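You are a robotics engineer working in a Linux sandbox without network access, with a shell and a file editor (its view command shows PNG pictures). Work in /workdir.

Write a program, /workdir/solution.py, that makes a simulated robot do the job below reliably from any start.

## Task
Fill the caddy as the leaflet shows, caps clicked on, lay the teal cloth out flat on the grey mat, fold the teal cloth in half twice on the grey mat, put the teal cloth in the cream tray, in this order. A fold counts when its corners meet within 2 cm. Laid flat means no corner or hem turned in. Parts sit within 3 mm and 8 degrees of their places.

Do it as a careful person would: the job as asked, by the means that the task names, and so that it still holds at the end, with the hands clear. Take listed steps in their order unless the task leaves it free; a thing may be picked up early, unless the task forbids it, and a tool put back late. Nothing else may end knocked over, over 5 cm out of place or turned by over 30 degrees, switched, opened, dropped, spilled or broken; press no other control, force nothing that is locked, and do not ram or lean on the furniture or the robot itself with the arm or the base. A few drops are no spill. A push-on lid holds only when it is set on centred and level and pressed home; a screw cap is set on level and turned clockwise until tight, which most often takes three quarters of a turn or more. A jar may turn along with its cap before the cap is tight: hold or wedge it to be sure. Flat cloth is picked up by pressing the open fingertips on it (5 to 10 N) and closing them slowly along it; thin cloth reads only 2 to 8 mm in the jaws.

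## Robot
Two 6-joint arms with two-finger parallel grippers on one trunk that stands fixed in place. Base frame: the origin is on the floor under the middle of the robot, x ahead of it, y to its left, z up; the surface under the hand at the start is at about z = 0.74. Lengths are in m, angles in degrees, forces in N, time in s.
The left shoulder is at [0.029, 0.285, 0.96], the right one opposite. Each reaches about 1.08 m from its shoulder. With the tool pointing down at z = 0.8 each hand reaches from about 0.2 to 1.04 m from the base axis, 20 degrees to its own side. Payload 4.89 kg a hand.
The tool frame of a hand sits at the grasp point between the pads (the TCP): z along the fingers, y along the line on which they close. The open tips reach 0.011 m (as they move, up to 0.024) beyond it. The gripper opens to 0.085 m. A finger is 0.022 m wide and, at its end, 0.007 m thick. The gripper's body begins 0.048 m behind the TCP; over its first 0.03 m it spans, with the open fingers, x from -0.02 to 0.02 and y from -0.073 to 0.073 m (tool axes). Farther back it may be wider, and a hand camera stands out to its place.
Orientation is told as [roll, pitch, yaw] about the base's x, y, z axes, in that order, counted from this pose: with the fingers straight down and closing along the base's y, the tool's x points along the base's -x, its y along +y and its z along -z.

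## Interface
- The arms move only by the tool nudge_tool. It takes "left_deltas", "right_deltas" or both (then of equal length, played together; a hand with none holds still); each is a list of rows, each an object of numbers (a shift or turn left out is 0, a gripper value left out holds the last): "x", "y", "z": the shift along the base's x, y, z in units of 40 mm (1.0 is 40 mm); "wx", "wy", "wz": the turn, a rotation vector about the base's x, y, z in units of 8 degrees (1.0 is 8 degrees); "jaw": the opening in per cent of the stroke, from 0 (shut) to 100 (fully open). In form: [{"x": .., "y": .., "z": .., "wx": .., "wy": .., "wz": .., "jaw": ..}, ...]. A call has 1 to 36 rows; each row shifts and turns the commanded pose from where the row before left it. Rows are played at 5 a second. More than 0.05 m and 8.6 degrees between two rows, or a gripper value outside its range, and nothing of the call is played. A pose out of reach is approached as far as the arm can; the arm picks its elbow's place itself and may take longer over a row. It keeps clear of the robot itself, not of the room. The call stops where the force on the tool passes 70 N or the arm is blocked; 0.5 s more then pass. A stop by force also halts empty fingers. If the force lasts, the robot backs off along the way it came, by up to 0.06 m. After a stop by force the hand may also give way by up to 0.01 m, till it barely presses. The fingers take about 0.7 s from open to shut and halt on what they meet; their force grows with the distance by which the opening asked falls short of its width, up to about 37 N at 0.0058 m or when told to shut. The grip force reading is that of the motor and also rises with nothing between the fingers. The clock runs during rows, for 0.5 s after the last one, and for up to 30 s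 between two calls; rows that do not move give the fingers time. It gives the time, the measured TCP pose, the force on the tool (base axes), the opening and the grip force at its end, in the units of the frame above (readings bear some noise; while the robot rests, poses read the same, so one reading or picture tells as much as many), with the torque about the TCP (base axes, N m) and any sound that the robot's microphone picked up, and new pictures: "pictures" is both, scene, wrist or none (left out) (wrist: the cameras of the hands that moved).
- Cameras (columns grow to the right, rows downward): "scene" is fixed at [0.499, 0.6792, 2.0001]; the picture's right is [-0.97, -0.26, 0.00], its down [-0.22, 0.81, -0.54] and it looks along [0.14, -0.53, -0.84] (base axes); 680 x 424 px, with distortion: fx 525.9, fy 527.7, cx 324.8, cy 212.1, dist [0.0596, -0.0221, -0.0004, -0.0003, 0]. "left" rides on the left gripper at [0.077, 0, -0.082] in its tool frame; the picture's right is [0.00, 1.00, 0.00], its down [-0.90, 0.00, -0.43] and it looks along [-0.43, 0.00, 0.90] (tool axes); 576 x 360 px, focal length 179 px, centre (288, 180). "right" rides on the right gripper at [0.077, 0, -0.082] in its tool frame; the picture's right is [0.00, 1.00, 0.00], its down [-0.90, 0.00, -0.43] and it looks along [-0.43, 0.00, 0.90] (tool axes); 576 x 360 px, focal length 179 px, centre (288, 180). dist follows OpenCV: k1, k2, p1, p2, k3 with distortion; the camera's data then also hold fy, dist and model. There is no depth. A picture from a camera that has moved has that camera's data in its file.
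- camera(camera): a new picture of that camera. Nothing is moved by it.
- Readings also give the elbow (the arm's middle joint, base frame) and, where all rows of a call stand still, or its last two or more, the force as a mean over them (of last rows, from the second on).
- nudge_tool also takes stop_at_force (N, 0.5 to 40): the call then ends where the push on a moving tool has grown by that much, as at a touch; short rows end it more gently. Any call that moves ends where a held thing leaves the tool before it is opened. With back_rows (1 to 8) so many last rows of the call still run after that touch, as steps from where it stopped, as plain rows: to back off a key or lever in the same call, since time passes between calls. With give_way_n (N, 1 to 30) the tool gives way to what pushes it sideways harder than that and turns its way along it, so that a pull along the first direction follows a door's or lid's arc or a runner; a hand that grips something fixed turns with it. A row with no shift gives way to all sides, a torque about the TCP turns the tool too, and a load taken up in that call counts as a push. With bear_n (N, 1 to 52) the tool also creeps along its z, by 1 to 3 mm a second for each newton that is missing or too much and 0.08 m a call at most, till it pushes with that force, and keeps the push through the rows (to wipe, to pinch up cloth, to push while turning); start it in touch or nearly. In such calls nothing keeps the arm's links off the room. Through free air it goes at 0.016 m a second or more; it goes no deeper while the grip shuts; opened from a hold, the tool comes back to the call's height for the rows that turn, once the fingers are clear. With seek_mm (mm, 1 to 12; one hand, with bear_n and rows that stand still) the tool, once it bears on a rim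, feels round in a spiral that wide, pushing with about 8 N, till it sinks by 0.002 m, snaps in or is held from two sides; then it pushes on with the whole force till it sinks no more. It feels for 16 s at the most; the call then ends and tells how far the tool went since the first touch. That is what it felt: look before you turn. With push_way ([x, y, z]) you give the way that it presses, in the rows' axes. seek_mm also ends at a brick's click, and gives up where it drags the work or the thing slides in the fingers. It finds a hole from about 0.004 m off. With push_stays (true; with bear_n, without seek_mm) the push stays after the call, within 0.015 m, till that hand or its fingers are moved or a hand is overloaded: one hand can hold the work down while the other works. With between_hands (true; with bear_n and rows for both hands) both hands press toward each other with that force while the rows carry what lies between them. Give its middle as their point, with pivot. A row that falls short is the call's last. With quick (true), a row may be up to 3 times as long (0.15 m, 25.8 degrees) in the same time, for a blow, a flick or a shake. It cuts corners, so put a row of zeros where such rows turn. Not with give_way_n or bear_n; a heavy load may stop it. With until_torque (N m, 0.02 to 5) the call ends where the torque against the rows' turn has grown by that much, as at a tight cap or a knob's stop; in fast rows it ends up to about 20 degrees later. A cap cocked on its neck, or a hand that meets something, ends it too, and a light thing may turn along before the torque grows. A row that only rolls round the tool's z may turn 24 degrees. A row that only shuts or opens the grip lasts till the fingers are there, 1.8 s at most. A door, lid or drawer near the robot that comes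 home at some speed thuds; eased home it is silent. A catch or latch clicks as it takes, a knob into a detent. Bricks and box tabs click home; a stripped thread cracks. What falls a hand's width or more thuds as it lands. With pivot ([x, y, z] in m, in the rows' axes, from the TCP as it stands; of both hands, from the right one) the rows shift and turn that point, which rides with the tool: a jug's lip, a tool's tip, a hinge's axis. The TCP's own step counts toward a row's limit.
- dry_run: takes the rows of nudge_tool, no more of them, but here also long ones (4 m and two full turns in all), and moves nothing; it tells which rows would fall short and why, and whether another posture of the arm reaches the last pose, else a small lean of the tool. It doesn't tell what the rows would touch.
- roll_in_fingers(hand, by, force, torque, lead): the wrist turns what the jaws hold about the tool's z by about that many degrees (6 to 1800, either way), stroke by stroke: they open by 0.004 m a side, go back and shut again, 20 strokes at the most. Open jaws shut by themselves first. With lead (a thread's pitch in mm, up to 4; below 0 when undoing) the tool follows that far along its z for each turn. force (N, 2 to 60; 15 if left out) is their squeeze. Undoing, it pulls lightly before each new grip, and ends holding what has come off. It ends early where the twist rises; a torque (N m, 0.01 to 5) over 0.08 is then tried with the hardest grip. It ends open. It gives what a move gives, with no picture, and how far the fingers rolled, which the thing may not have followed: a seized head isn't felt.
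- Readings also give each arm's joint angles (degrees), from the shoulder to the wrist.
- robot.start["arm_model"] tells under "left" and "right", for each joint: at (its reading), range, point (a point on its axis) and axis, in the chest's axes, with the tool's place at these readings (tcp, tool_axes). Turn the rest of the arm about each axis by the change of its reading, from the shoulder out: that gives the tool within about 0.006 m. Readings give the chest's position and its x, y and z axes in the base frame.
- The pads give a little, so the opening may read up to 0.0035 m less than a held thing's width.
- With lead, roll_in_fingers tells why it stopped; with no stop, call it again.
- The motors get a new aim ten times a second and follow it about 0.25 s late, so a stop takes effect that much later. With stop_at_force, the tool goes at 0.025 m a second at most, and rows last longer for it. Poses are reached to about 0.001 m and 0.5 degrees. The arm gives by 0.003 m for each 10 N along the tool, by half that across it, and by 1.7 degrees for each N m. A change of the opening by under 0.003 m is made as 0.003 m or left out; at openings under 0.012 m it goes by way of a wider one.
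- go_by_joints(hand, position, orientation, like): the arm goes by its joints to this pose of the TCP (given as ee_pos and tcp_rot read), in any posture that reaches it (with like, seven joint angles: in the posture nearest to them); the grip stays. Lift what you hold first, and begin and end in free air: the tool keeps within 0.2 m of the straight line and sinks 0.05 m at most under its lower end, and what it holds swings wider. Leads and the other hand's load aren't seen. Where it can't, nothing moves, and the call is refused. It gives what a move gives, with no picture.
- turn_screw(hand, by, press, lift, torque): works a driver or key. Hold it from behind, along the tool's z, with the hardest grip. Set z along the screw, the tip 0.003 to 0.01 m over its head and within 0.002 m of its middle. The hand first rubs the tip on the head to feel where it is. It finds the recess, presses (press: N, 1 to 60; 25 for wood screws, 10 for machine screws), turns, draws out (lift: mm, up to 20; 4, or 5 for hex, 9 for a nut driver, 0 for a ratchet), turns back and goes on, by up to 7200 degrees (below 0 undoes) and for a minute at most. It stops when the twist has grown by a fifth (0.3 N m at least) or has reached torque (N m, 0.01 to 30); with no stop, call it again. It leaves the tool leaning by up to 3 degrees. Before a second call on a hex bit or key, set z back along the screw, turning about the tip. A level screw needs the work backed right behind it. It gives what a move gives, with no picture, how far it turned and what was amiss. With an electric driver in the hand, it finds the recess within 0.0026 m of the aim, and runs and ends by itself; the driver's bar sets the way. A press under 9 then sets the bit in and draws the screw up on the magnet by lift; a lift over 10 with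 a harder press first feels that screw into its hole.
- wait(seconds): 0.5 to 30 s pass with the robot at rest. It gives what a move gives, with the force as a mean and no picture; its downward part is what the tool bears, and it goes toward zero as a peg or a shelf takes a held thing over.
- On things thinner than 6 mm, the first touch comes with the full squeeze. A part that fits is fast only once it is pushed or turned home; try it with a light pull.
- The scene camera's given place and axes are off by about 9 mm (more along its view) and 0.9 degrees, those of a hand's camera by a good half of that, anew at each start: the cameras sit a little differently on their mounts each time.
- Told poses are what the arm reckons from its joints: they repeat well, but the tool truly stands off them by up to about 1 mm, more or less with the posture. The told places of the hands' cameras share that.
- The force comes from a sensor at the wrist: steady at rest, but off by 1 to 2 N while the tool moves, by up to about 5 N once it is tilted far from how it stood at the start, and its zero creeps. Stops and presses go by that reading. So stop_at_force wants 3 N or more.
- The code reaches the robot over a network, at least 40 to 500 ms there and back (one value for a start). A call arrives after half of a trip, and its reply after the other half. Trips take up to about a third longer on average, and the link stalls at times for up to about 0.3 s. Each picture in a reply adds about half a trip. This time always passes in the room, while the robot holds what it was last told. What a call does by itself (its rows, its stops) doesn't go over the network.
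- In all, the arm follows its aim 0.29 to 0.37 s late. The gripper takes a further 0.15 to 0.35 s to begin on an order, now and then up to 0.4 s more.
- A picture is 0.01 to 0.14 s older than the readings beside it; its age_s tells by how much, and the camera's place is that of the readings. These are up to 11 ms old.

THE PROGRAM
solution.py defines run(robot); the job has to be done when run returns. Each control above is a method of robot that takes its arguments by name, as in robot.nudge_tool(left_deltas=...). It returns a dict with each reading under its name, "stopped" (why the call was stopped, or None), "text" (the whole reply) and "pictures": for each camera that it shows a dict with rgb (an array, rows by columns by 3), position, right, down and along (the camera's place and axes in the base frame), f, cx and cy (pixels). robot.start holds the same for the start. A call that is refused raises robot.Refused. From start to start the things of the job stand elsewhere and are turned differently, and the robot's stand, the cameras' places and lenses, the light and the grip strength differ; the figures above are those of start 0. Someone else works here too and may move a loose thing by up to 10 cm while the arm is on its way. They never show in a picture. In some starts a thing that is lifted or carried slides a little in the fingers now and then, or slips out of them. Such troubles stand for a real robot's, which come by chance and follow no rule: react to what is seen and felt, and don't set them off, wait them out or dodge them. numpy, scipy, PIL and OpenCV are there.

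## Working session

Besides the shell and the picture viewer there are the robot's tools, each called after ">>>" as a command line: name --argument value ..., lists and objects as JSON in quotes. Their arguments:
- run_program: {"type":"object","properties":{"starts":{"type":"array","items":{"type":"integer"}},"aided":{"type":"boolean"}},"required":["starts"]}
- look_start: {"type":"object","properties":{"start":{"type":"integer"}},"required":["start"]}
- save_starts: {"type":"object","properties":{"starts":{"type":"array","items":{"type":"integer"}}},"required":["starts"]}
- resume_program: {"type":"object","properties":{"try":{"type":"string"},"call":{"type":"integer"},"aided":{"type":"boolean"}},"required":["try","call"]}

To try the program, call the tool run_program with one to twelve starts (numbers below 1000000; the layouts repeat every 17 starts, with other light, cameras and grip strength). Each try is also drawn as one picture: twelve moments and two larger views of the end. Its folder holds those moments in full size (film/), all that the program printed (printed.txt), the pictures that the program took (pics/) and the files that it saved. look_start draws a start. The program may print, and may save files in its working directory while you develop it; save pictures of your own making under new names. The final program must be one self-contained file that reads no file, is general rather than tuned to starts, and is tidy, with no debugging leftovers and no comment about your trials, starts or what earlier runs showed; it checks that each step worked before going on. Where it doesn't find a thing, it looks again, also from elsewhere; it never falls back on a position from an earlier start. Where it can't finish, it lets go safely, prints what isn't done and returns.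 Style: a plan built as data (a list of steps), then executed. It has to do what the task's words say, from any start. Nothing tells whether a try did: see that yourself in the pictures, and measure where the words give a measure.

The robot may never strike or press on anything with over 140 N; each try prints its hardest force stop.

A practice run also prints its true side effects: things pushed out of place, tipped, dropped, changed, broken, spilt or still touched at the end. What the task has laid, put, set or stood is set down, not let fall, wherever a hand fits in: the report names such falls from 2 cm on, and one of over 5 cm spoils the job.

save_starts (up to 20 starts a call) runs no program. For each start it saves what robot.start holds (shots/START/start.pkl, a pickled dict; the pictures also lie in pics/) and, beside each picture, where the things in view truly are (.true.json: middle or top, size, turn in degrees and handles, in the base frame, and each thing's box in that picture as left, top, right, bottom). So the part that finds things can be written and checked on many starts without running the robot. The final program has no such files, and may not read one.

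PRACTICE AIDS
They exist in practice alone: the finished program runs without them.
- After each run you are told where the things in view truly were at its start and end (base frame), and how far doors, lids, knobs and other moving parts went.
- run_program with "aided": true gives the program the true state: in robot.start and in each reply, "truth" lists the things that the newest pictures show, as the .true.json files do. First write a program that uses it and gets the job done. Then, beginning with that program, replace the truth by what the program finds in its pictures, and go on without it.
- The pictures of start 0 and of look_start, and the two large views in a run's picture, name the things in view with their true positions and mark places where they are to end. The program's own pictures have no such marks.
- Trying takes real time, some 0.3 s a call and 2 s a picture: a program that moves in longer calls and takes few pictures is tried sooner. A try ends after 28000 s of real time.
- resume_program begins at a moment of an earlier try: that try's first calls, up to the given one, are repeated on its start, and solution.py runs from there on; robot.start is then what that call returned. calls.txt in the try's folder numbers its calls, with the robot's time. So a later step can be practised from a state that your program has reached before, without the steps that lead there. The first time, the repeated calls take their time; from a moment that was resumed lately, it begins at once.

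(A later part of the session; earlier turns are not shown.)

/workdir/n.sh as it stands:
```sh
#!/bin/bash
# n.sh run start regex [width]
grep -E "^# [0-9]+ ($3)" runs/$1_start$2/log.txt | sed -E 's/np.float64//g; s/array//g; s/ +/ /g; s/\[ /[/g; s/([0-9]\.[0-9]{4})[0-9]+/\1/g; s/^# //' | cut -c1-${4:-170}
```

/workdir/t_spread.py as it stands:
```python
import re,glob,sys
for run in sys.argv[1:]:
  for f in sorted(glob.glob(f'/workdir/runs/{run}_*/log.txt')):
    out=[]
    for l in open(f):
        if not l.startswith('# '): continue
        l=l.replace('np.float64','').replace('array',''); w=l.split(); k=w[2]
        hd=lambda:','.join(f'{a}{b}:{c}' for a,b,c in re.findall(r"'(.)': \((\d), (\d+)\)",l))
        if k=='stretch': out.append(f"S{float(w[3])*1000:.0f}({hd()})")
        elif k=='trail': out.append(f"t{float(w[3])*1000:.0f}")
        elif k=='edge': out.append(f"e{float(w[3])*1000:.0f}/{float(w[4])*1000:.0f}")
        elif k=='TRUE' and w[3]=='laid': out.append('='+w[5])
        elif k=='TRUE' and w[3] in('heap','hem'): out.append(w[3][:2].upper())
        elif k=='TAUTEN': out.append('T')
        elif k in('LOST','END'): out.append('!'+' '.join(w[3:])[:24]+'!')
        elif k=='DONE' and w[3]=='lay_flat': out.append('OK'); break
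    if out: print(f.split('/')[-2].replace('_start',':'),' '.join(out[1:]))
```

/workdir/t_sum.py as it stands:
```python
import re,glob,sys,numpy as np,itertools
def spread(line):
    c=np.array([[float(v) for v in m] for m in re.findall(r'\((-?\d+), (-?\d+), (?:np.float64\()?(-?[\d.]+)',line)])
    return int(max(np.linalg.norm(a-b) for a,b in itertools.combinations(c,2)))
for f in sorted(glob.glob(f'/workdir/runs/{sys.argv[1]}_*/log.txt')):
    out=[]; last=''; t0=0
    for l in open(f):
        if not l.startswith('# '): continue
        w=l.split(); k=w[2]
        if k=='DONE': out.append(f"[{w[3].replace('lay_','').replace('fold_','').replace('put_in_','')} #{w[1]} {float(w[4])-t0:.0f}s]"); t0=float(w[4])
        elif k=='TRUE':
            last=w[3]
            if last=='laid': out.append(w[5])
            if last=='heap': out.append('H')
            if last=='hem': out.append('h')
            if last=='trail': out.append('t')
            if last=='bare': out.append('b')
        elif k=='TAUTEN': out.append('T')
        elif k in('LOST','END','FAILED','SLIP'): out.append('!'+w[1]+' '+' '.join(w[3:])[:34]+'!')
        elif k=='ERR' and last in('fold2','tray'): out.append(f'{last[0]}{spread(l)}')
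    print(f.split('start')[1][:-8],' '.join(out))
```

>>> run_program --starts '[71,72,73,74,75,76,77,78,79,80,81,82]' --aided true

```text
start 71: the program ran to its end; ended at 468 s after 263 calls; force stops 0; side effects: none; picture: runs/049_start71/film.png
truly, at the start (base frame, m): screen spray bottle middle [0.772, -0.375, 0.782], turned 143.0 degrees; alcohol bottle middle [0.736, -0.279, 0.777], turned 78.0 degrees; lens polish bottle middle [0.691, -0.362, 0.773], turned 37.0 degrees; swab tube middle [0.892, -0.569, 0.767], turned -48.0 degrees; air blower middle [0.727, -0.447, 0.781], turned -86.0 degrees; lens brush middle [0.683, -0.307, 0.775], turned -26.0 degrees; cleaning putty pot middle [0.629, -0.23, 0.761], turned 98.0 degrees; blue bottle cap middle [0.744, -0.524, 0.75], turned -5.0 degrees; red bottle cap middle [0.817, -0.449, 0.75], turned 125.0 degrees; green bottle cap middle [0.637, -0.335, 0.75], turned -133.0 degrees; teal cloth middle [0.73, 0.28, 0.765], its own corners [[0.668, 0.359, 0.746], [0.735, 0.299, 0.741], [0.822, 0.249, 0.742], [0.703, 0.343, 0.765]], 18% lying open; grey mat top [0.833, -0.035, 0.742], turned -90.0 degrees; cream tray top [1.031, 0.293, 0.744], turned -89.0 degrees; cleaning caddy middle [0.916, -0.375, 0.75], turned -90.0 degrees
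truly, at the end (base frame, m): screen spray bottle middle [0.772, -0.375, 0.782], turned 143.0 degrees; alcohol bottle middle [0.736, -0.279, 0.777], turned 78.0 degrees; lens polish bottle middle [0.691, -0.362, 0.773], turned 37.0 degrees; swab tube middle [0.892, -0.569, 0.767], turned -48.0 degrees; air blower middle [0.727, -0.447, 0.781], turned -86.0 degrees; lens brush middle [0.683, -0.307, 0.775], turned -26.0 degrees; cleaning putty pot middle [0.629, -0.23, 0.761], turned 98.0 degrees; blue bottle cap middle [0.744, -0.524, 0.75], turned -5.0 degrees; red bottle cap middle [0.817, -0.449, 0.75], turned 125.0 degrees; green bottle cap middle [0.637, -0.335, 0.75], turned -133.0 degrees; teal cloth middle [1.033, 0.3, 0.749], its own corners [[0.958, 0.244, 0.745], [0.955, 0.252, 0.758], [0.944, 0.243, 0.745], [0.96, 0.237, 0.745]], 27% lying open; grey mat top [0.833, -0.035, 0.742], turned -90.0 degrees; cream tray top [1.031, 0.293, 0.744], turned -89.0 degrees; cream tray middle [1.031, 0.293, 0.751], turned -89.0 degrees; cleaning caddy middle [0.916, -0.375, 0.75], turned -90.0 degrees
real 1006

start 72: the program ran to its end; ended at 685 s after 333 calls; force stops 0; side effects: sc cloth is still touched; picture: runs/049_start72/film.png
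truly, at the start (base frame, m): screen spray bottle middle [0.605, -0.544, 0.782], turned -16.0 degrees; alcohol bottle middle [0.644, -0.381, 0.777], turned 86.0 degrees; lens polish bottle middle [0.634, -0.453, 0.773], turned 63.0 degrees; swab tube middle [0.633, -0.329, 0.767], turned 48.0 degrees; air blower middle [0.554, -0.341, 0.781], turned 177.0 degrees; lens brush middle [0.701, -0.356, 0.775], turned -13.0 degrees; cleaning putty pot middle [0.706, -0.259, 0.761], turned 42.0 degrees; blue bottle cap middle [0.798, -0.48, 0.75], turned -111.0 degrees; red bottle cap middle [0.539, -0.264, 0.75], turned -1.0 degrees; green bottle cap middle [0.638, -0.216, 0.75], turned 46.0 degrees; teal cloth middle [0.581, 0.279, 0.766], its own corners [[0.528, 0.359, 0.77], [0.591, 0.319, 0.741], [0.659, 0.253, 0.744], [0.553, 0.342, 0.765]], 18% lying open; grey mat top [0.733, 0.015, 0.742], turned -90.0 degrees; cream tray top [0.863, 0.361, 0.744], turned -89.0 degrees; cleaning caddy middle [0.816, -0.325, 0.75], turned -90.0 degrees; leaflet middle [1.028, -0.243, 0.873], turned -98.0 degrees
truly, at the end (base frame, m): screen spray bottle middle [0.605, -0.544, 0.782], turned -16.0 degrees; alcohol bottle middle [0.644, -0.381, 0.777], turned 86.0 degrees; lens polish bottle middle [0.634, -0.453, 0.773], turned 63.0 degrees; swab tube middle [0.633, -0.329, 0.767], turned 48.0 degrees; air blower middle [0.554, -0.341, 0.781], turned 177.0 degrees; lens brush middle [0.701, -0.356, 0.775], turned -13.0 degrees; cleaning putty pot middle [0.706, -0.259, 0.761], turned 42.0 degrees; blue bottle cap middle [0.798, -0.48, 0.75], turned -111.0 degrees; red bottle cap middle [0.539, -0.264, 0.75], turned -1.0 degrees; green bottle cap middle [0.632, -0.232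, 0.75], turned 48.0 degrees; teal cloth middle [0.64, 0.011, 0.75], its own corners [[0.61, -0.155, 0.743], [0.782, -0.028, 0.743], [0.599, 0.202, 0.743], [0.714, 0.032, 0.767]], 48% lying open; grey mat top [0.733, 0.015, 0.742], turned -90.0 degrees; cream tray top [0.863, 0.361, 0.744], turned -89.0 degrees; cleaning caddy middle [0.816, -0.325, 0.75], turned -90.0 degrees; cream tray middle [0.863, 0.361, 0.751], turned -89.0 degrees; leaflet middle [1.028, -0.243, 0.873], turned -98.0 degrees
real 1556

start 73: the program ran to its end; ended at 511 s after 293 calls; force stops 0; side effects: none; picture: runs/049_start73/film.png
truly, at the start (base frame, m): screen spray bottle middle [0.743, -0.333, 0.782], turned 13.0 degrees; alcohol bottle middle [0.811, -0.322, 0.777], turned 167.0 degrees; lens polish bottle middle [0.717, -0.506, 0.773], turned -28.0 degrees; swab tube middle [0.867, -0.52, 0.767], turned 122.0 degrees; air blower middle [0.781, -0.56, 0.781], turned 139.0 degrees; lens brush middle [0.755, -0.389, 0.775], turned -7.0 degrees; cleaning putty pot middle [0.656, -0.282, 0.761], turned -2.0 degrees; blue bottle cap middle [0.652, -0.392, 0.75], turned -123.0 degrees; red bottle cap middle [0.647, -0.466, 0.75], turned -33.0 degrees; green bottle cap middle [0.824, -0.263, 0.75], turned -74.0 degrees; teal cloth middle [0.689, 0.223, 0.764], its own corners [[0.62, 0.293, 0.744], [0.69, 0.248, 0.741], [0.764, 0.205, 0.741], [0.67, 0.3, 0.76]], 19% lying open; grey mat top [0.833, -0.035, 0.742], turned -90.0 degrees; cream tray top [1.012, 0.296, 0.744], turned -83.0 degrees; cleaning caddy middle [0.916, -0.375, 0.75], turned -90.0 degrees
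truly, at the end (base frame, m): screen spray bottle middle [0.743, -0.333, 0.782], turned 13.0 degrees; alcohol bottle middle [0.811, -0.322, 0.777], turned 167.0 degrees; lens polish bottle middle [0.717, -0.506, 0.773], turned -28.0 degrees; swab tube middle [0.867, -0.52, 0.767], turned 122.0 degrees; air blower middle [0.781, -0.56, 0.781], turned 139.0 degrees; lens brush middle [0.755, -0.389, 0.775], turned -7.0 degrees; cleaning putty pot middle [0.656, -0.282, 0.761], turned -2.0 degrees; blue bottle cap middle [0.652, -0.392, 0.75], turned -123.0 degrees; red bottle cap middle [0.647, -0.466, 0.75], turned -33.0 degrees; green bottle cap middle [0.824, -0.263, 0.75], turned -74.0 degrees; teal cloth middle [1.002, 0.28, 0.75], its own corners [[0.936, 0.201, 0.747], [0.932, 0.221, 0.749], [0.945, 0.215, 0.745], [0.933, 0.203, 0.746]], 26% lying open; grey mat top [0.833, -0.035, 0.742], turned -90.0 degrees; cream tray top [1.012, 0.296, 0.744], turned -83.0 degrees; cream tray middle [1.012, 0.296, 0.751], turned -83.0 degrees; cleaning caddy middle [0.916, -0.375, 0.75], turned -90.0 degrees
real 1100

start 74: the program ran to its end; ended at 359 s after 184 calls; force stops 0; side effects: sc cloth is still touched; picture: runs/049_start74/film.png
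truly, at the start (base frame, m): screen spray bottle middle [0.807, -0.356, 0.782], turned 97.0 degrees; alcohol bottle middle [0.812, -0.21, 0.777], turned -8.0 degrees; lens polish bottle middle [0.758, -0.285, 0.773], turned -44.0 degrees; swab tube middle [0.841, -0.509, 0.767], turned -12.0 degrees; air blower middle [0.659, -0.441, 0.781], turned 175.0 degrees; lens brush middle [0.788, -0.559, 0.775], turned -22.0 degrees; cleaning putty pot middle [0.667, -0.505, 0.761], turned 120.0 degrees; blue bottle cap middle [0.654, -0.317, 0.75], turned 66.0 degrees; red bottle cap middle [0.807, -0.459, 0.75], turned 38.0 degrees; green bottle cap middle [0.701, -0.299, 0.75], turned 94.0 degrees; teal cloth middle [0.691, 0.324, 0.757], its own corners [[0.619, 0.401, 0.771], [0.673, 0.343, 0.741], [0.772, 0.308, 0.741], [0.677, 0.413, 0.741]], 27% lying open; grey mat top [0.833, 0.015, 0.742], turned -90.0 degrees; cream tray top [0.978, 0.345, 0.744], turned -100.0 degrees
truly, at the end (base frame, m): screen spray bottle middle [0.807, -0.356, 0.782], turned 97.0 degrees; alcohol bottle middle [0.812, -0.21, 0.777], turned -8.0 degrees; lens polish bottle middle [0.758, -0.285, 0.773], turned -44.0 degrees; swab tube middle [0.841, -0.509, 0.767], turned -12.0 degrees; air blower middle [0.659, -0.441, 0.781], turned 175.0 degrees; lens brush middle [0.788, -0.559, 0.775], turned -22.0 degrees; cleaning putty pot middle [0.667, -0.505, 0.761], turned 120.0 degrees; blue bottle cap middle [0.654, -0.317, 0.75], turned 66.0 degrees; red bottle cap middle [0.807, -0.459, 0.75], turned 38.0 degrees; green bottle cap middle [0.701, -0.299, 0.75], turned 94.0 degrees; teal cloth middle [0.809, -0.032, 0.798], its own corners [[0.91, 0.098, 0.743], [0.82, -0.15, 0.781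], [0.825, -0.152, 0.78], [0.699, 0.07, 0.751]], 46% lying open; grey mat top [0.833, 0.015, 0.742], turned -90.0 degrees; cleaning caddy middle [0.916, -0.325, 0.75], turned -90.0 degrees; cream tray middle [0.978, 0.345, 0.751], turned -100.0 degrees; leaflet middle [1.135, -0.154, 0.873], turned -90.0 degrees
real 721

start 75: the program ran to its end; ended at 500 s after 272 calls; force stops 0; side effects: none; picture: runs/049_start75/film.png
truly, at the start (base frame, m): screen spray bottle middle [0.615, -0.354, 0.782], turned -11.0 degrees; alcohol bottle middle [0.666, -0.18, 0.777], turned 173.0 degrees; lens polish bottle middle [0.626, -0.241, 0.773], turned 179.0 degrees; swab tube middle [0.533, -0.264, 0.767], turned -130.0 degrees; air blower middle [0.706, -0.242, 0.781], turned 11.0 degrees; lens brush middle [0.672, -0.406, 0.775], turned -35.0 degrees; cleaning putty pot middle [0.598, -0.175, 0.761], turned -55.0 degrees; blue bottle cap middle [0.645, -0.291, 0.75], turned -116.0 degrees; red bottle cap middle [0.551, -0.386, 0.75], turned -134.0 degrees; green bottle cap middle [0.708, -0.36, 0.75], turned 160.0 degrees; teal cloth middle [0.618, 0.364, 0.759], its own corners [[0.577, 0.454, 0.775], [0.615, 0.402, 0.741], [0.693, 0.324, 0.741], [0.624, 0.435, 0.76]], 24% lying open; grey mat top [0.733, 0.065, 0.742], turned -90.0 degrees; cream tray top [0.875, 0.391, 0.744], turned -86.0 degrees; cleaning caddy middle [0.816, -0.275, 0.75], turned -90.0 degrees; cream tray middle [0.875, 0.391, 0.751], turned -86.0 degrees
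truly, at the end (base frame, m): screen spray bottle middle [0.615, -0.354, 0.782], turned -11.0 degrees; alcohol bottle middle [0.666, -0.18, 0.777], turned 173.0 degrees; lens polish bottle middle [0.626, -0.241, 0.773], turned 179.0 degrees; swab tube middle [0.533, -0.264, 0.767], turned -130.0 degrees; air blower middle [0.706, -0.242, 0.781], turned 11.0 degrees; lens brush middle [0.672, -0.406, 0.775], turned -35.0 degrees; cleaning putty pot middle [0.598, -0.175, 0.761], turned -55.0 degrees; blue bottle cap middle [0.645, -0.291, 0.75], turned -116.0 degrees; red bottle cap middle [0.551, -0.386, 0.75], turned -134.0 degrees; green bottle cap middle [0.708, -0.36, 0.75], turned 160.0 degrees; teal cloth middle [0.876, 0.385, 0.752], its own corners [[0.931, 0.319, 0.745], [0.946, 0.32, 0.751], [0.949, 0.308, 0.755], [0.937, 0.307, 0.745]], 26% lying open; grey mat top [0.733, 0.065, 0.742], turned -90.0 degrees; cream tray top [0.875, 0.391, 0.744], turned -86.0 degrees; cream tray middle [0.875, 0.391, 0.751], turned -86.0 degrees; cleaning caddy middle [0.816, -0.275, 0.75], turned -90.0 degrees
real 1073

start 76: the program ran to its end; ended at 347 s after 211 calls; force stops 0; side effects: none; picture: runs/049_start76/film.png
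truly, at the start (base frame, m): screen spray bottle middle [0.785, -0.343, 0.782], turned -62.0 degrees; alcohol bottle middle [0.856, -0.514, 0.777], turned 78.0 degrees; lens polish bottle middle [0.646, -0.267, 0.773], turned -85.0 degrees; swab tube middle [0.712, -0.507, 0.767], turned 25.0 degrees; air blower middle [0.697, -0.333, 0.781], turned 85.0 degrees; lens brush middle [0.766, -0.425, 0.775], turned 35.0 degrees; cleaning putty pot middle [0.773, -0.256, 0.761], turned 165.0 degrees; blue bottle cap middle [0.628, -0.136, 0.75], turned -42.0 degrees; red bottle cap middle [0.638, -0.411, 0.75], turned -86.0 degrees; green bottle cap middle [0.777, -0.557, 0.75], turned 3.0 degrees; teal cloth middle [0.698, 0.256, 0.763], its own corners [[0.655, 0.339, 0.751], [0.707, 0.288, 0.741], [0.795, 0.211, 0.746], [0.652, 0.33, 0.761]], 21% lying open; grey mat top [0.833, 0.015, 0.742], turned -90.0 degrees; cream tray top [0.995, 0.37, 0.744], turned -91.0 degrees; cleaning caddy middle [0.916, -0.325, 0.75], turned -90.0 degrees
truly, at the end (base frame, m): screen spray bottle middle [0.785, -0.343, 0.782], turned -62.0 degrees; alcohol bottle middle [0.856, -0.514, 0.777], turned 78.0 degrees; lens polish bottle middle [0.646, -0.267, 0.773], turned -85.0 degrees; swab tube middle [0.712, -0.507, 0.767], turned 25.0 degrees; air blower middle [0.697, -0.333, 0.781], turned 85.0 degrees; lens brush middle [0.766, -0.425, 0.775], turned 35.0 degrees; cleaning putty pot middle [0.773, -0.256, 0.761], turned 165.0 degrees; blue bottle cap middle [0.628, -0.14, 0.75], turned -45.0 degrees; red bottle cap middle [0.638, -0.411, 0.75], turned -86.0 degrees; green bottle cap middle [0.777, -0.557, 0.75], turned 3.0 degrees; teal cloth middle [0.985, 0.364,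 0.748], its own corners [[0.914, 0.296, 0.754], [0.916, 0.303, 0.745], [0.912, 0.298, 0.746], [0.912, 0.294, 0.749]], 26% lying open; grey mat top [0.833, 0.015, 0.742], turned -90.0 degrees; cream tray top [0.995, 0.37, 0.744], turned -91.0 degrees; cream tray middle [0.995, 0.37, 0.751], turned -91.0 degrees; cleaning caddy middle [0.916, -0.325, 0.75], turned -90.0 degrees
real 840

start 77: the program ran to its end; ended at 531 s after 287 calls; force stops 0; side effects: none; picture: runs/049_start77/film.png
truly, at the start (base frame, m): screen spray bottle middle [0.751, -0.271, 0.782], turned -121.0 degrees; alcohol bottle middle [0.712, -0.367, 0.777], turned 155.0 degrees; lens polish bottle middle [0.605, -0.204, 0.773], turned 103.0 degrees; swab tube middle [0.634, -0.461, 0.767], turned 117.0 degrees; air blower middle [0.829, -0.5, 0.781], turned 37.0 degrees; lens brush middle [0.622, -0.34, 0.775], turned 50.0 degrees; cleaning putty pot middle [0.659, -0.265, 0.761], turned -142.0 degrees; blue bottle cap middle [0.733, -0.207, 0.75], turned 71.0 degrees; red bottle cap middle [0.677, -0.196, 0.75], turned -13.0 degrees; green bottle cap middle [0.776, -0.368, 0.75], turned -93.0 degrees; teal cloth middle [0.647, 0.339, 0.765], its own corners [[0.576, 0.415, 0.757], [0.645, 0.383, 0.741], [0.709, 0.347, 0.741], [0.615, 0.407, 0.779]], 17% lying open; grey mat top [0.783, 0.065, 0.742], turned -90.0 degrees; cream tray top [0.999, 0.407, 0.744], turned -116.0 degrees; cleaning caddy middle [0.866, -0.275, 0.75], turned -90.0 degrees
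truly, at the end (base frame, m): screen spray bottle middle [0.751, -0.271, 0.782], turned -121.0 degrees; alcohol bottle middle [0.712, -0.367, 0.777], turned 155.0 degrees; lens polish bottle middle [0.605, -0.204, 0.773], turned 103.0 degrees; swab tube middle [0.634, -0.461, 0.767], turned 117.0 degrees; air blower middle [0.829, -0.5, 0.781], turned 37.0 degrees; lens brush middle [0.622, -0.34, 0.775], turned 50.0 degrees; cleaning putty pot middle [0.659, -0.265, 0.761], turned -142.0 degrees; blue bottle cap middle [0.733, -0.207, 0.75], turned 71.0 degrees; red bottle cap middle [0.677, -0.196, 0.75], turned -13.0 degrees; green bottle cap middle [0.776, -0.368, 0.75], turned -93.0 degrees; teal cloth middle [0.987, 0.412, 0.749], its own corners [[1.018, 0.322, 0.745], [1.014, 0.317, 0.746], [1.024, 0.313, 0.749], [1.011, 0.321, 0.752]], 27% lying open; grey mat top [0.783, 0.065, 0.742], turned -90.0 degrees; cream tray top [0.999, 0.407, 0.744], turned -116.0 degrees; cream tray middle [0.999, 0.407, 0.751], turned -116.0 degrees; cleaning caddy middle [0.866, -0.275, 0.75], turned -90.0 degrees; leaflet middle [1.086, -0.177, 0.873], turned -100.0 degrees
real 1321

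start 78: the program ran to its end; ended at 573 s after 307 calls; force stops 0; side effects: none; picture: runs/049_start78/film.png
truly, at the start (base frame, m): screen spray bottle middle [0.743, -0.486, 0.782], turned 3.0 degrees; alcohol bottle middle [0.676, -0.164, 0.777], turned -158.0 degrees; lens polish bottle middle [0.702, -0.321, 0.773], turned 51.0 degrees; swab tube middle [0.689, -0.421, 0.767], turned 135.0 degrees; air blower middle [0.522, -0.279, 0.781], turned -37.0 degrees; lens brush middle [0.606, -0.316, 0.775], turned 105.0 degrees; cleaning putty pot middle [0.595, -0.215, 0.761], turned -142.0 degrees; blue bottle cap middle [0.598, -0.396, 0.75], turned -140.0 degrees; red bottle cap middle [0.542, -0.376, 0.75], turned 25.0 degrees; green bottle cap middle [0.581, -0.151, 0.75], turned -156.0 degrees; teal cloth middle [0.611, 0.397, 0.763], its own corners [[0.53, 0.443, 0.763], [0.61, 0.407, 0.741], [0.709, 0.412, 0.744], [0.563, 0.445, 0.756]], 20% lying open; grey mat top [0.733, 0.065, 0.742], turned -90.0 degrees; cream tray top [0.98, 0.382, 0.744], turned -105.0 degrees; cleaning caddy middle [0.816, -0.275, 0.75], turned -90.0 degrees; cream tray middle [0.98, 0.382, 0.751], turned -105.0 degrees
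truly, at the end (base frame, m): screen spray bottle middle [0.743, -0.486, 0.782], turned 3.0 degrees; alcohol bottle middle [0.676, -0.164, 0.777], turned -158.0 degrees; lens polish bottle middle [0.702, -0.321, 0.773], turned 51.0 degrees; swab tube middle [0.689, -0.421, 0.767], turned 135.0 degrees; air blower middle [0.522, -0.279, 0.781], turned -37.0 degrees; lens brush middle [0.606, -0.316, 0.775], turned 105.0 degrees; cleaning putty pot middle [0.595, -0.215, 0.761], turned -142.0 degrees; blue bottle cap middle [0.598, -0.396, 0.75], turned -140.0 degrees; red bottle cap middle [0.542, -0.376, 0.75], turned 25.0 degrees; green bottle cap middle [0.581, -0.151, 0.75], turned -156.0 degrees; teal cloth middle [0.692, 0.099, 0.755], its own corners [[0.622, 0.068, 0.743], [0.63, 0.153, 0.743], [0.665, 0.019, 0.75], [0.635, 0.012, 0.746]], 30% lying open; grey mat top [0.733, 0.065, 0.742], turned -90.0 degrees; cream tray top [0.98, 0.382, 0.744], turned -105.0 degrees; cleaning caddy middle [0.816, -0.275, 0.75], turned -90.0 degrees; leaflet middle [1.079, -0.158, 0.873], turned -90.0 degrees
real 1243

start 79: the program ran to its end; ended at 553 s after 315 calls; force stops 0; side effects: none; picture: runs/049_start79/film.png
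truly, at the start (base frame, m): screen spray bottle middle [0.699, -0.586, 0.782], turned -35.0 degrees; alcohol bottle middle [0.651, -0.313, 0.777], turned 171.0 degrees; lens polish bottle middle [0.716, -0.274, 0.773], turned -83.0 degrees; swab tube middle [0.742, -0.364, 0.767], turned -75.0 degrees; air blower middle [0.689, -0.46, 0.781], turned -130.0 degrees; lens brush middle [0.581, -0.342, 0.775], turned -168.0 degrees; cleaning putty pot middle [0.6, -0.249, 0.761], turned -60.0 degrees; blue bottle cap middle [0.681, -0.382, 0.75], turned 131.0 degrees; red bottle cap middle [0.637, -0.562, 0.75], turned -72.0 degrees; green bottle cap middle [0.745, -0.528, 0.75], turned 98.0 degrees; teal cloth middle [0.676, 0.227, 0.757], its own corners [[0.62, 0.321, 0.756], [0.665, 0.268, 0.741], [0.751, 0.183, 0.741], [0.668, 0.302, 0.758]], 26% lying open; grey mat top [0.783, -0.035, 0.742], turned -90.0 degrees; cream tray top [0.943, 0.331, 0.744], turned -80.0 degrees; cleaning caddy middle [0.866, -0.375, 0.75], turned -90.0 degrees
truly, at the end (base frame, m): screen spray bottle middle [0.699, -0.586, 0.782], turned -35.0 degrees; alcohol bottle middle [0.651, -0.313, 0.777], turned 171.0 degrees; lens polish bottle middle [0.716, -0.274, 0.773], turned -83.0 degrees; swab tube middle [0.742, -0.364, 0.767], turned -75.0 degrees; air blower middle [0.689, -0.46, 0.781], turned -130.0 degrees; lens brush middle [0.581, -0.342, 0.775], turned -168.0 degrees; cleaning putty pot middle [0.6, -0.249, 0.761], turned -60.0 degrees; blue bottle cap middle [0.681, -0.382, 0.75], turned 131.0 degrees; red bottle cap middle [0.637, -0.562, 0.75], turned -72.0 degrees; green bottle cap middle [0.745, -0.528, 0.75], turned 98.0 degrees; teal cloth middle [0.937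, 0.328, 0.749], its own corners [[0.876, 0.245, 0.746], [0.881, 0.266, 0.751], [0.881, 0.255, 0.745], [0.881, 0.244, 0.745]], 27% lying open; grey mat top [0.783, -0.035, 0.742], turned -90.0 degrees; cream tray top [0.943, 0.331, 0.744], turned -80.0 degrees; cream tray middle [0.943, 0.331, 0.751], turned -80.0 degrees; cleaning caddy middle [0.866, -0.375, 0.75], turned -90.0 degrees
real 1312

start 80: the program ran to its end; ended at 359 s after 217 calls; force stops 0; side effects: none; picture: runs/049_start80/film.png
truly, at the start (base frame, m): screen spray bottle middle [0.728, -0.409, 0.782], turned 172.0 degrees; alcohol bottle middle [0.74, -0.166, 0.777], turned -139.0 degrees; lens polish bottle middle [0.574, -0.242, 0.773], turned -117.0 degrees; swab tube middle [0.606, -0.501, 0.767], turned -85.0 degrees; air blower middle [0.876, -0.454, 0.781], turned -71.0 degrees; lens brush middle [0.579, -0.025, 0.775], turned 119.0 degrees; cleaning putty pot middle [0.631, -0.217, 0.761], turned 17.0 degrees; blue bottle cap middle [0.642, -0.291, 0.75], turned -170.0 degrees; red bottle cap middle [0.665, -0.375, 0.75], turned 179.0 degrees; green bottle cap middle [0.711, -0.305, 0.75], turned 47.0 degrees; teal cloth middle [0.636, 0.337, 0.758], its own corners [[0.553, 0.402, 0.742], [0.619, 0.356, 0.741], [0.725, 0.313, 0.741], [0.572, 0.396, 0.756]], 21% lying open; grey mat top [0.783, 0.065, 0.742], turned -90.0 degrees; cream tray top [0.974, 0.402, 0.744], turned -107.0 degrees; cleaning caddy middle [0.866, -0.275, 0.75], turned -90.0 degrees
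truly, at the end (base frame, m): screen spray bottle middle [0.728, -0.409, 0.782], turned 172.0 degrees; alcohol bottle middle [0.74, -0.166, 0.777], turned -139.0 degrees; lens polish bottle middle [0.574, -0.242, 0.773], turned -117.0 degrees; swab tube middle [0.606, -0.501, 0.767], turned -85.0 degrees; air blower middle [0.876, -0.454, 0.781], turned -71.0 degrees; cleaning putty pot middle [0.631, -0.217, 0.761], turned 17.0 degrees; blue bottle cap middle [0.642, -0.291, 0.75], turned -170.0 degrees; red bottle cap middle [0.665, -0.375, 0.75], turned 179.0 degrees; green bottle cap middle [0.711, -0.305, 0.75], turned 47.0 degrees; teal cloth middle [0.764, 0.064, 0.752], its own corners [[0.701, 0.002, 0.743], [0.692, 0.001, 0.755], [0.692, -0.002, 0.753], [0.696, -0.005, 0.745]], 24% lying open; grey mat top [0.783, 0.065, 0.742], turned -90.0 degrees; cream tray top [0.974, 0.402, 0.744], turned -107.0 degrees; cleaning caddy middle [0.866, -0.275, 0.75], turned -90.0 degrees; leaflet middle [1.077, -0.188, 0.873], turned -101.0 degrees; cream tray middle [0.974, 0.402, 0.751], turned -107.0 degrees
real 852

start 81: the program ran to its end; ended at 471 s after 247 calls; force stops 0; side effects: none; picture: runs/049_start81/film.png
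truly, at the start (base frame, m): screen spray bottle middle [0.668, -0.242, 0.782], turned 90.0 degrees; alcohol bottle middle [0.757, -0.372, 0.777], turned -80.0 degrees; lens polish bottle middle [0.649, -0.372, 0.773], turned 21.0 degrees; swab tube middle [0.741, -0.273, 0.767], turned 17.0 degrees; air blower middle [0.659, -0.438, 0.781], turned 119.0 degrees; lens brush middle [0.601, -0.247, 0.775], turned -73.0 degrees; cleaning putty pot middle [0.728, -0.201, 0.761], turned 1.0 degrees; blue bottle cap middle [0.745, -0.474, 0.75], turned -136.0 degrees; red bottle cap middle [0.67, -0.522, 0.75], turned 97.0 degrees; green bottle cap middle [0.631, -0.297, 0.75], turned 46.0 degrees; teal cloth middle [0.683, 0.37, 0.763], its own corners [[0.605, 0.44, 0.754], [0.67, 0.414, 0.741], [0.772, 0.302, 0.741], [0.664, 0.441, 0.759]], 16% lying open; grey mat top [0.783, 0.015, 0.742], turned -90.0 degrees; cream tray top [0.915, 0.338, 0.744], turned -91.0 degrees; cleaning caddy middle [0.866, -0.325, 0.75], turned -90.0 degrees
truly, at the end (base frame, m): screen spray bottle middle [0.668, -0.242, 0.782], turned 90.0 degrees; alcohol bottle middle [0.757, -0.372, 0.777], turned -80.0 degrees; lens polish bottle middle [0.649, -0.372, 0.773], turned 21.0 degrees; swab tube middle [0.741, -0.273, 0.767], turned 17.0 degrees; air blower middle [0.659, -0.438, 0.781], turned 119.0 degrees; lens brush middle [0.601, -0.247, 0.775], turned -73.0 degrees; cleaning putty pot middle [0.728, -0.201, 0.761], turned 1.0 degrees; blue bottle cap middle [0.745, -0.474, 0.75], turned -136.0 degrees; red bottle cap middle [0.67, -0.522, 0.75], turned 97.0 degrees; green bottle cap middle [0.631, -0.297, 0.75], turned 46.0 degrees; teal cloth middle [0.898, 0.339, 0.749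], its own corners [[0.83, 0.291, 0.763], [0.838, 0.282, 0.766], [0.813, 0.282, 0.755], [0.814, 0.282, 0.749]], 26% lying open; grey mat top [0.783, 0.015, 0.742], turned -90.0 degrees; cream tray top [0.915, 0.338, 0.744], turned -91.0 degrees; cream tray middle [0.915, 0.338, 0.751], turned -91.0 degrees; cleaning caddy middle [0.866, -0.325, 0.75], turned -90.0 degrees
real 1108

start 82: the program ran to its end; ended at 756 s after 411 calls; force stops 0; side effects: none; picture: runs/049_start82/film.png
truly, at the start (base frame, m): screen spray bottle middle [0.678, -0.398, 0.782], turned -91.0 degrees; alcohol bottle middle [0.641, -0.214, 0.777], turned 58.0 degrees; lens polish bottle middle [0.583, -0.369, 0.773], turned 125.0 degrees; swab tube middle [0.714, -0.17, 0.767], turned 82.0 degrees; air blower middle [0.656, -0.485, 0.781], turned -39.0 degrees; lens brush middle [0.665, -0.163, 0.775], turned 32.0 degrees; cleaning putty pot middle [0.524, -0.178, 0.761], turned -19.0 degrees; blue bottle cap middle [0.711, -0.317, 0.75], turned 133.0 degrees; red bottle cap middle [0.552, -0.25, 0.75], turned -120.0 degrees; green bottle cap middle [0.581, -0.181, 0.75], turned 171.0 degrees; teal cloth middle [0.605, 0.377, 0.768], its own corners [[0.522, 0.433, 0.754], [0.606, 0.398, 0.741], [0.68, 0.398, 0.741], [0.551, 0.403, 0.77]], 18% lying open; grey mat top [0.733, 0.065, 0.742], turned -90.0 degrees; cream tray top [0.879, 0.391, 0.744], turned -88.0 degrees; cleaning caddy middle [0.816, -0.275, 0.75], turned -90.0 degrees
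truly, at the end (base frame, m): screen spray bottle middle [0.678, -0.398, 0.782], turned -91.0 degrees; alcohol bottle middle [0.641, -0.214, 0.777], turned 58.0 degrees; lens polish bottle middle [0.583, -0.369, 0.773], turned 125.0 degrees; swab tube middle [0.714, -0.17, 0.767], turned 82.0 degrees; air blower middle [0.656, -0.485, 0.781], turned -39.0 degrees; lens brush middle [0.665, -0.163, 0.775], turned 32.0 degrees; cleaning putty pot middle [0.524, -0.178, 0.761], turned -19.0 degrees; blue bottle cap middle [0.711, -0.317, 0.75], turned 133.0 degrees; red bottle cap middle [0.552, -0.25, 0.75], turned -120.0 degrees; green bottle cap middle [0.581, -0.181, 0.75], turned 171.0 degrees; teal cloth middle [0.872, 0.379, 0.753], its own corners [[0.932, 0.295, 0.752], [0.93, 0.312, 0.752], [0.923, 0.311, 0.745], [0.93, 0.297, 0.75]], 26% lying open; grey mat top [0.733, 0.065, 0.742], turned -90.0 degrees; cream tray top [0.879, 0.391, 0.744], turned -88.0 degrees; cream tray middle [0.879, 0.391, 0.751], turned -88.0 degrees; cleaning caddy middle [0.816, -0.275, 0.75], turned -90.0 degrees
real 1622
```

```bash
cd /workdir; python3 t_sum.py 049; python3 t_spread.py 049; for s in $(seq 71 82); do echo "$s $(./n.sh 049 $s 'curl|foldedge' | cut -d' ' -f2- | tr '\n' ';')"; done
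```

```text
71 0.18 H t t t 1.0 h 1.0 [flat #178 324s] [once #195 38s] b b f22 [again #230 55s] [packet_closeups #234 8s] f22 f22 f21 f21 f20 f21 t20 [tray #263 43s]
72 0.18 H t t t t t t t t t t t t !333 TimeUp()!
73 0.19 H t t t t 1.0 h 1.0 [flat #199 355s] [once #216 38s] b b b f19 [again #260 62s] [packet_closeups #264 8s] f19 f19 f18 f19 f20 f20 t20 [tray #293 48s]
74 0.27 H t 0.81 h 1.0 h 1.0 [flat #172 332s] !184 Lost('the cloth slipped from the f!
75 0.24 H t 0.95 h 0.96 h 1.0 T 1.0 [flat #187 355s] [once #204 37s] b b f28 [again #239 52s] [packet_closeups #243 8s] f28 f27 f26 f27 f26 f23 t23 [tray #272 47s]
76 0.21 H t t 1.0 T 1.0 [flat #126 210s] [once #143 38s] b b f15 [again #178 50s] [packet_closeups #182 8s] f15 f15 f14 f14 f14 f10 t11 [tray #211 41s]
77 0.17 H t t t 0.69 h 1.0 [flat #202 384s] [once #219 39s] b b f17 [again #254 52s] [packet_closeups #258 8s] f17 f17 f15 f15 f16 f16 t15 [tray #287 48s]
78 0.2 H t t t t t t 0.87 h 1.0 T 1.0 [flat #238 454s] [once #255 38s] b b b b f141 !307 Lost('the second fold is askew')!
79 0.26 H t t t t t 0.99 h 1.0 T 1.0 [flat #230 410s] [once #247 36s] b b f12 [again #282 52s] [packet_closeups #286 8s] f12 f16 f17 f18 f18 f22 t23 [tray #315 47s]
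80 0.21 H t t t 0.98 T 1.0 [flat #149 250s] [once #166 36s] b b b b f15 !217 Lost('the second fold is askew')!
81 0.16 H t t 0.97 h 1.0 [flat #161 308s] [once #179 43s] b b f37 [again #214 60s] [packet_closeups #218 9s] f37 f34 f31 f31 f31 f28 t29 [tray #247 50s]
82 0.18 H t t t t 0.92 h 0.96 h 0.95 h 0.96 T 0.95 h 0.95 T 0.95 [flat #318 594s] [once #335 38s] b b b f20 [again #378 66s] [packet_closeups #382 8s] f20 f20 f19 f19 f20 f19 t19 [tray #411 49s]
049:71 HE t238 t300 S289(l3:35,r1:62) t323 S300(l3:36,r1:65) S257(l3:33,r0:34) e157/294 =1.0 HE S258(l2:33,r3:37) e166/298 =1.0 OK
049:72 HE t248 t239 t221 t206 t267 t309 S285(l2:32,r0:33) t330 S291(l2:31,r0:73) t334 S316(l2:39,r0:75) S206(l2:37,r3:28) e-7/352 t324 t343 S323(l2:28,r0:38) S215(l2:29,r1:34) e107/125 t348 t319 S312(l2:43,r0:38) !TimeUp()!
049:73 HE t223 t307 S253(l3:59,r1:64) t294 S272(l3:58,r1:36) t361 S326(l3:40,r1:38) S256(l3:38,r2:27) e152/293 =1.0 HE S257(l0:48,r3:41) e153/293 =1.0 OK
049:74 HE t331 S294(l3:13,r1:36) S236(l3:14,r2:2) e113/224 =0.81 HE S255(l2:38,r1:36) e165/297 =1.0 HE S248(l3:35,r2:34) e166/293 =1.0 OK
049:75 HE t344 S319(l3:8,r1:32) S226(l3:9,r2:12) e130/290 =0.95 HE S255(l2:35,r1:34) e168/287 =0.96 HE S236(l3:36,r2:39) e166/293 =1.0 T =1.0 OK
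049:76 HE t225 t339 S318(l3:37,r1:47) S206(l3:33,r2:51) e164/287 =1.0 T =1.0 OK
049:77 HE t302 S323(l2:81,r0:43) S271(l2:79,r1:37) e82/293 t319 t318 S292(l2:46,r0:51) S182(l2:46,r3:27) e139/234 =0.69 HE S276(l1:73,r2:92) e103/291 =1.0 OK
049:78 HE t208 t269 t272 t262 t278 S254(l2:63,r0:39) t349 S314(l2:39,r0:39) S227(l2:25,r1:20) e160/242 =0.87 HE S249(l1:32,r0:29) e150/290 =1.0 T =1.0 OK
049:79 HE t203 t277 S265(l0:26,r2:69) t262 t290 S255(l3:34,r2:30) t336 S321(l3:34,r1:34) S245(l3:35,r2:37) e135/291 =0.99 HE S247(l0:33,r3:33) e154/284 =1.0 T =1.0 OK
049:80 HE t220 t301 S290(l3:35,r1:38) t349 S312(l3:35,r1:36) S235(l3:32,r2:37) e135/295 =0.98 T =1.0 OK
049:81 HE t277 S239(l2:28,r0:41) t297 S296(l2:33,r0:42) S251(l2:31,r3:34) e152/267 =0.97 HE S263(l1:36,r2:34) e153/295 =1.0 OK
049:82 HE t189 t288 S251(l3:50,r1:34) t263 t305 S297(l3:35,r1:36) S194(l3:35,r0:26) e119/295 =0.92 HE S255(l3:29,r0:35) e166/296 =0.96 HE S262(l3:28,r0:35) e166/297 =0.95 HE S254(l3:30,r0:38) e166/296 =0.96 T =0.95 HE S251(l3:31,r0:37) e164/297 =0.95 T =0.95 OK
71 curl left 10.7 11;curl right 3.3 8;curl left 6.7 7;curl right 0.4 1;foldedge 5.7 147.9;
72 
73 curl left 9.3 1;curl right 6.9 1;curl left 3.9 1;curl right 7.8 1;foldedge 7.6 145.1;
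74 curl left 15.6 14;curl right 10.2 1;curl left 2.8 1;curl right 6.6 1;
75 curl left 1.5 2;curl right 4.6 1;foldedge 6.8 146.9;
76 curl left 5.1 3;curl right 9.4 8;foldedge 9.4 143.8;
77 curl left 2.6 1;curl right 1.3 3;foldedge 7.7 146.1;
78 curl left 4.5 1;curl right 6.7 10;foldedge 6.1 147.4;
79 curl left 13.5 12;curl right 5.5 1;curl left 6.5 1;curl right 0.3 1;foldedge 8.2 145.6;
80 curl left 0.4 1;curl right 3.1 1;foldedge 7.9 147.3;
81 curl left 33.1 1;curl right 0.0 1;curl left 4.8 1;curl right 0.9 1;foldedge 8.6 145.6;
82 curl left 10.7 6;curl right 13.3 5;curl left 13.1 10;curl right 10.2 1;foldedge 6.0 146.7;
```

```bash
cd /workdir && for s in 71 73 75 76 77 78 79 80 81 82; do echo "== $s"; ./n.sh 049 $s 'ERR|gaps|DONE|strip|HANG|intray|quad' 170 | awk '/DONE fold_once/{f=1;next} /DONE fold_again/{f=0} f' | tail -6 | tr -d '()'; done
```

```text
== 71
206 ERR [-2, -148, 3.0, -4, 146, 10.0, 3, 148, 1.0, 3, -147, 2.0]
216 gaps {'left': 0.0033, 30.8, 'right': 0.0043, 30.7}
223 ERR [20, -9, 32.0, -27, 0, 35.0, -9, 7, 31.0, 16, 2, 29.0]
223 HANG [[20, -16], [-27, -8], [-10, -1], [15, -5]]
230 quad [0.1503 0.159 0.1626 0.1402] 0.0063 [0.0017 0.0043 0.0174 0.0077] 1.6 1 [-0.0206 -0.0034]
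230 ERR [6, -8, 1.0, -2, 7, 13.0, -2, 12, 1.0, -2, -10, 1.0]
== 73
236 ERR [2, 149, 1.0, -3, 145, 3.0, -2, -146, 3.0, 3, -149, 1.0]
246 gaps {'left': 0.0029, 22.2, 'right': 0.0044, 21.9}
253 ERR [-11, 2, 28.0, -13, -3, 34.0, 11, -8, 34.0, 13, 9, 26.0]
253 HANG [[-11, 6], [-12, 1], [12, -4], [13, 13]]
260 quad [0.1516 0.1391 0.1568 0.1462] 0.0018 [0.0078 0.0049 0.0012 0.0121] 1.6 -1 [-0.0187 -0.0022]
260 ERR [-5, 3, 1.0, -3, 0, 3.0, 10, -9, 1.0, -1, 5, 1.0]
== 75
215 ERR [-5, 148, 8.0, -3, -147, 5.0, 6, -148, 7.0, 2, 147, 4.0]
225 gaps {'left': 0.0024, 21.8, 'right': 0.0036, 22.1}
232 ERR [21, 11, 36.0, -16, -5, 34.0, -17, -5, 28.0, 13, 0, 30.0]
232 HANG [[24, 21], [-14, 5], [-15, 5], [15, 10]]
239 quad [0.1612 0.1476 0.1571 0.1407] 0.0025 [0.0182 0.0032 0.005 0.0045] 2.5 0 [-0.014 0.0111]
239 ERR [9, 14, 1.0, -2, -7, 8.0, -4, -11, 7.0, -2, 4, 1.0]
== 76
154 ERR [-3, 146, 5.0, -3, -144, 10.0, 2, -148, 4.0, 4, 147, 2.0]
164 gaps {'left': 0.0041, 12.5, 'right': 0.0032, 21.1}
171 ERR [-18, 1, 33.0, 17, -5, 37.0, 7, 2, 28.0, -6, 3, 28.0]
171 HANG [[-16, 5], [19, -1], [9, 6], [-4, 7]]
178 quad [0.1559 0.1494 0.1566 0.1441] 0.0019 [0.0052 0.0063 0.0023 0.0037] 0.0 2 [-0.0186 -0.0043]
178 ERR [-4, -1, 9.0, 9, -2, 1.0, 0, 2, 1.0, -4, 1, 4.0]
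== 77
230 ERR [-5, 147, 3.0, 4, 149, 1.0, 6, -148, 2.0, -5, -147, 4.0]
240 gaps {'left': 0.002, 11.9, 'right': 0.0036, 37.8}
247 ERR [22, 4, 33.0, 23, -2, 30.0, -26, -7, 30.0, -19, 5, 33.0]
247 HANG [[18, -2], [19, -8], [-30, -13], [-23, -1]]
254 quad [0.1602 0.1593 0.1577 0.1403] 0.0023 [0.0074 0.0148 0.0031 0.0044] 1.4 -1 [-0.0169 0.0046]
254 ERR [7, 1, 1.0, -1, 3, 2.0, -5, -11, 4.0, -2, 6, 7.0]
== 78
283 ERR [-1, -147, 3.0, 4, 145, 11.0, 2, 147, 10.0, -6, -145, 15.0]
293 gaps {'left': 0.0014, 34.6, 'right': 0.0022, 3.9}
300 ERR [25, 1, 2.0, 12, 92, 3.0, -8, -43, 35.0, -28, -50, 25.0]
300 HANG [[58, 58], [45, 149], [25, 14], [5, 7]]
307 quad [0.2063 0.2373 0.1554 0.1237] 0.0474 [-0.0014 0.0768 0.011 0.0042] 24.6 -20 [-0.0348 0.0317]
307 ERR [-16, 5, 1.0, -8, 90, 1.0, 27, -44, 8.0, -3, -51, 4.0]
== 79
258 ERR [4, 147, 1.0, -2, 144, 3.0, -5, -145, 3.0, 3, -146, 1.0]
268 gaps {'left': 0.0041, 6.2, 'right': 0.0019, 31.7}
275 ERR [-1, 9, 28.0, -7, -6, 37.0, 5, -6, 32.0, 3, 3, 26.0]
275 HANG [[-5, 8], [-10, -7], [2, -7], [-1, 2]]
282 quad [0.1541 0.1536 0.1572 0.1416] 0.0017 [0.0075 0.0055 0.0063 0.0119] 1.1 2 [-0.0174 -0.004 ]
282 ERR [-2, 7, 2.0, 1, -4, 5.0, 6, -3, 1.0, -4, 1, 1.0]
== 80
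193 ERR [-3, 148, 5.0, -3, -147, 8.0, 1, -147, 6.0, 5, 146, 2.0]
203 gaps {'left': 0.0021, 8.6, 'right': 0.0036, 34.1}
210 ERR [21, 5, 31.0, -11, 3, 33.0, -11, -3, 30.0, 2, -6, 27.0]
210 HANG [[17, 1], [-15, -1], [-15, -7], [-2, -10]]
217 quad [0.1508 0.1209 0.1575 0.1523] 0.0027 [0.0164 -0.002 0.0075 0.0053] 7.1 6 [-0.0137 -0.0026]
217 ERR [6, 3, 1.0, -3, 2, 13.0, -3, -1, 11.0, 1, -4, 3.0]
== 81
190 ERR [0, 146, 24.0, -11, 141, 16.0, 9, -144, 1.0, 2, -143, 3.0]
200 gaps {'left': 0.0032, 40.8, 'right': 0.0015, 40.9}
207 ERR [-17, -9, 30.0, -14, -12, 38.0, 14, 12, 30.0, 16, 8, 35.0]
207 HANG [[-21, -3], [-18, -6], [10, 18], [12, 14]]
214 quad [0.1596 0.1708 0.1523 0.1399] 0.0025 [0.01 0.004 0.0251 0.002 ] 7.7 4 [-0.018 -0.003]
214 ERR [-6, -17, 19.0, 0, -11, 21.0, -4, 13, 5.0, 9, 14, 4.0]
== 82
354 ERR [6, -149, 4.0, -3, -145, 4.0, -7, 146, 11.0, 4, 148, 1.0]
364 gaps {'left': 0.0036, 34.7, 'right': 0.0036, 8.9}
371 ERR [-9, -6, 28.0, -12, 9, 34.0, 20, 9, 35.0, 2, -12, 31.0]
371 HANG [[-15, -4], [-18, 11], [14, 11], [-4, -10]]
378 quad [0.1578 0.1406 0.1543 0.1466] 0.0017 [0.0142 0.001 0.0039 0.0058] 3.7 2 [-0.0155 0.0055]
378 ERR [-4, -6, 6.0, -3, 4, 8.0, 10, 8, 1.0, -3, -7, 5.0]
```

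```bash
cd /workdir && python3 - <<'E'
import cv2,glob,numpy as np
rows=[]
for s in (71,73,75,76,77,78,79,80,81,82):
    d=f'runs/049_start{s}'; g=lambda p:sorted(glob.glob(f'{d}/[0-9]*_{p}.png'))
    fs=g('bare')[-1:]+g('f2')[:0]+g('fold2')[:1]+g('cu')[:1]
    ims=[cv2.resize(cv2.imread(f),(310,310),interpolation=cv2.INTER_AREA) for f in fs]
    while len(ims)<3: ims.append(ims[0]*0)
    cv2.putText(ims[0],str(s),(2,16),0,.6,(0,255,255)); rows.append(np.hstack(ims))
cv2.imwrite('v/a.png',np.vstack([np.hstack(rows[i:i+2]) for i in range(0,10,2)]))
E
```

```text
(no output)
```

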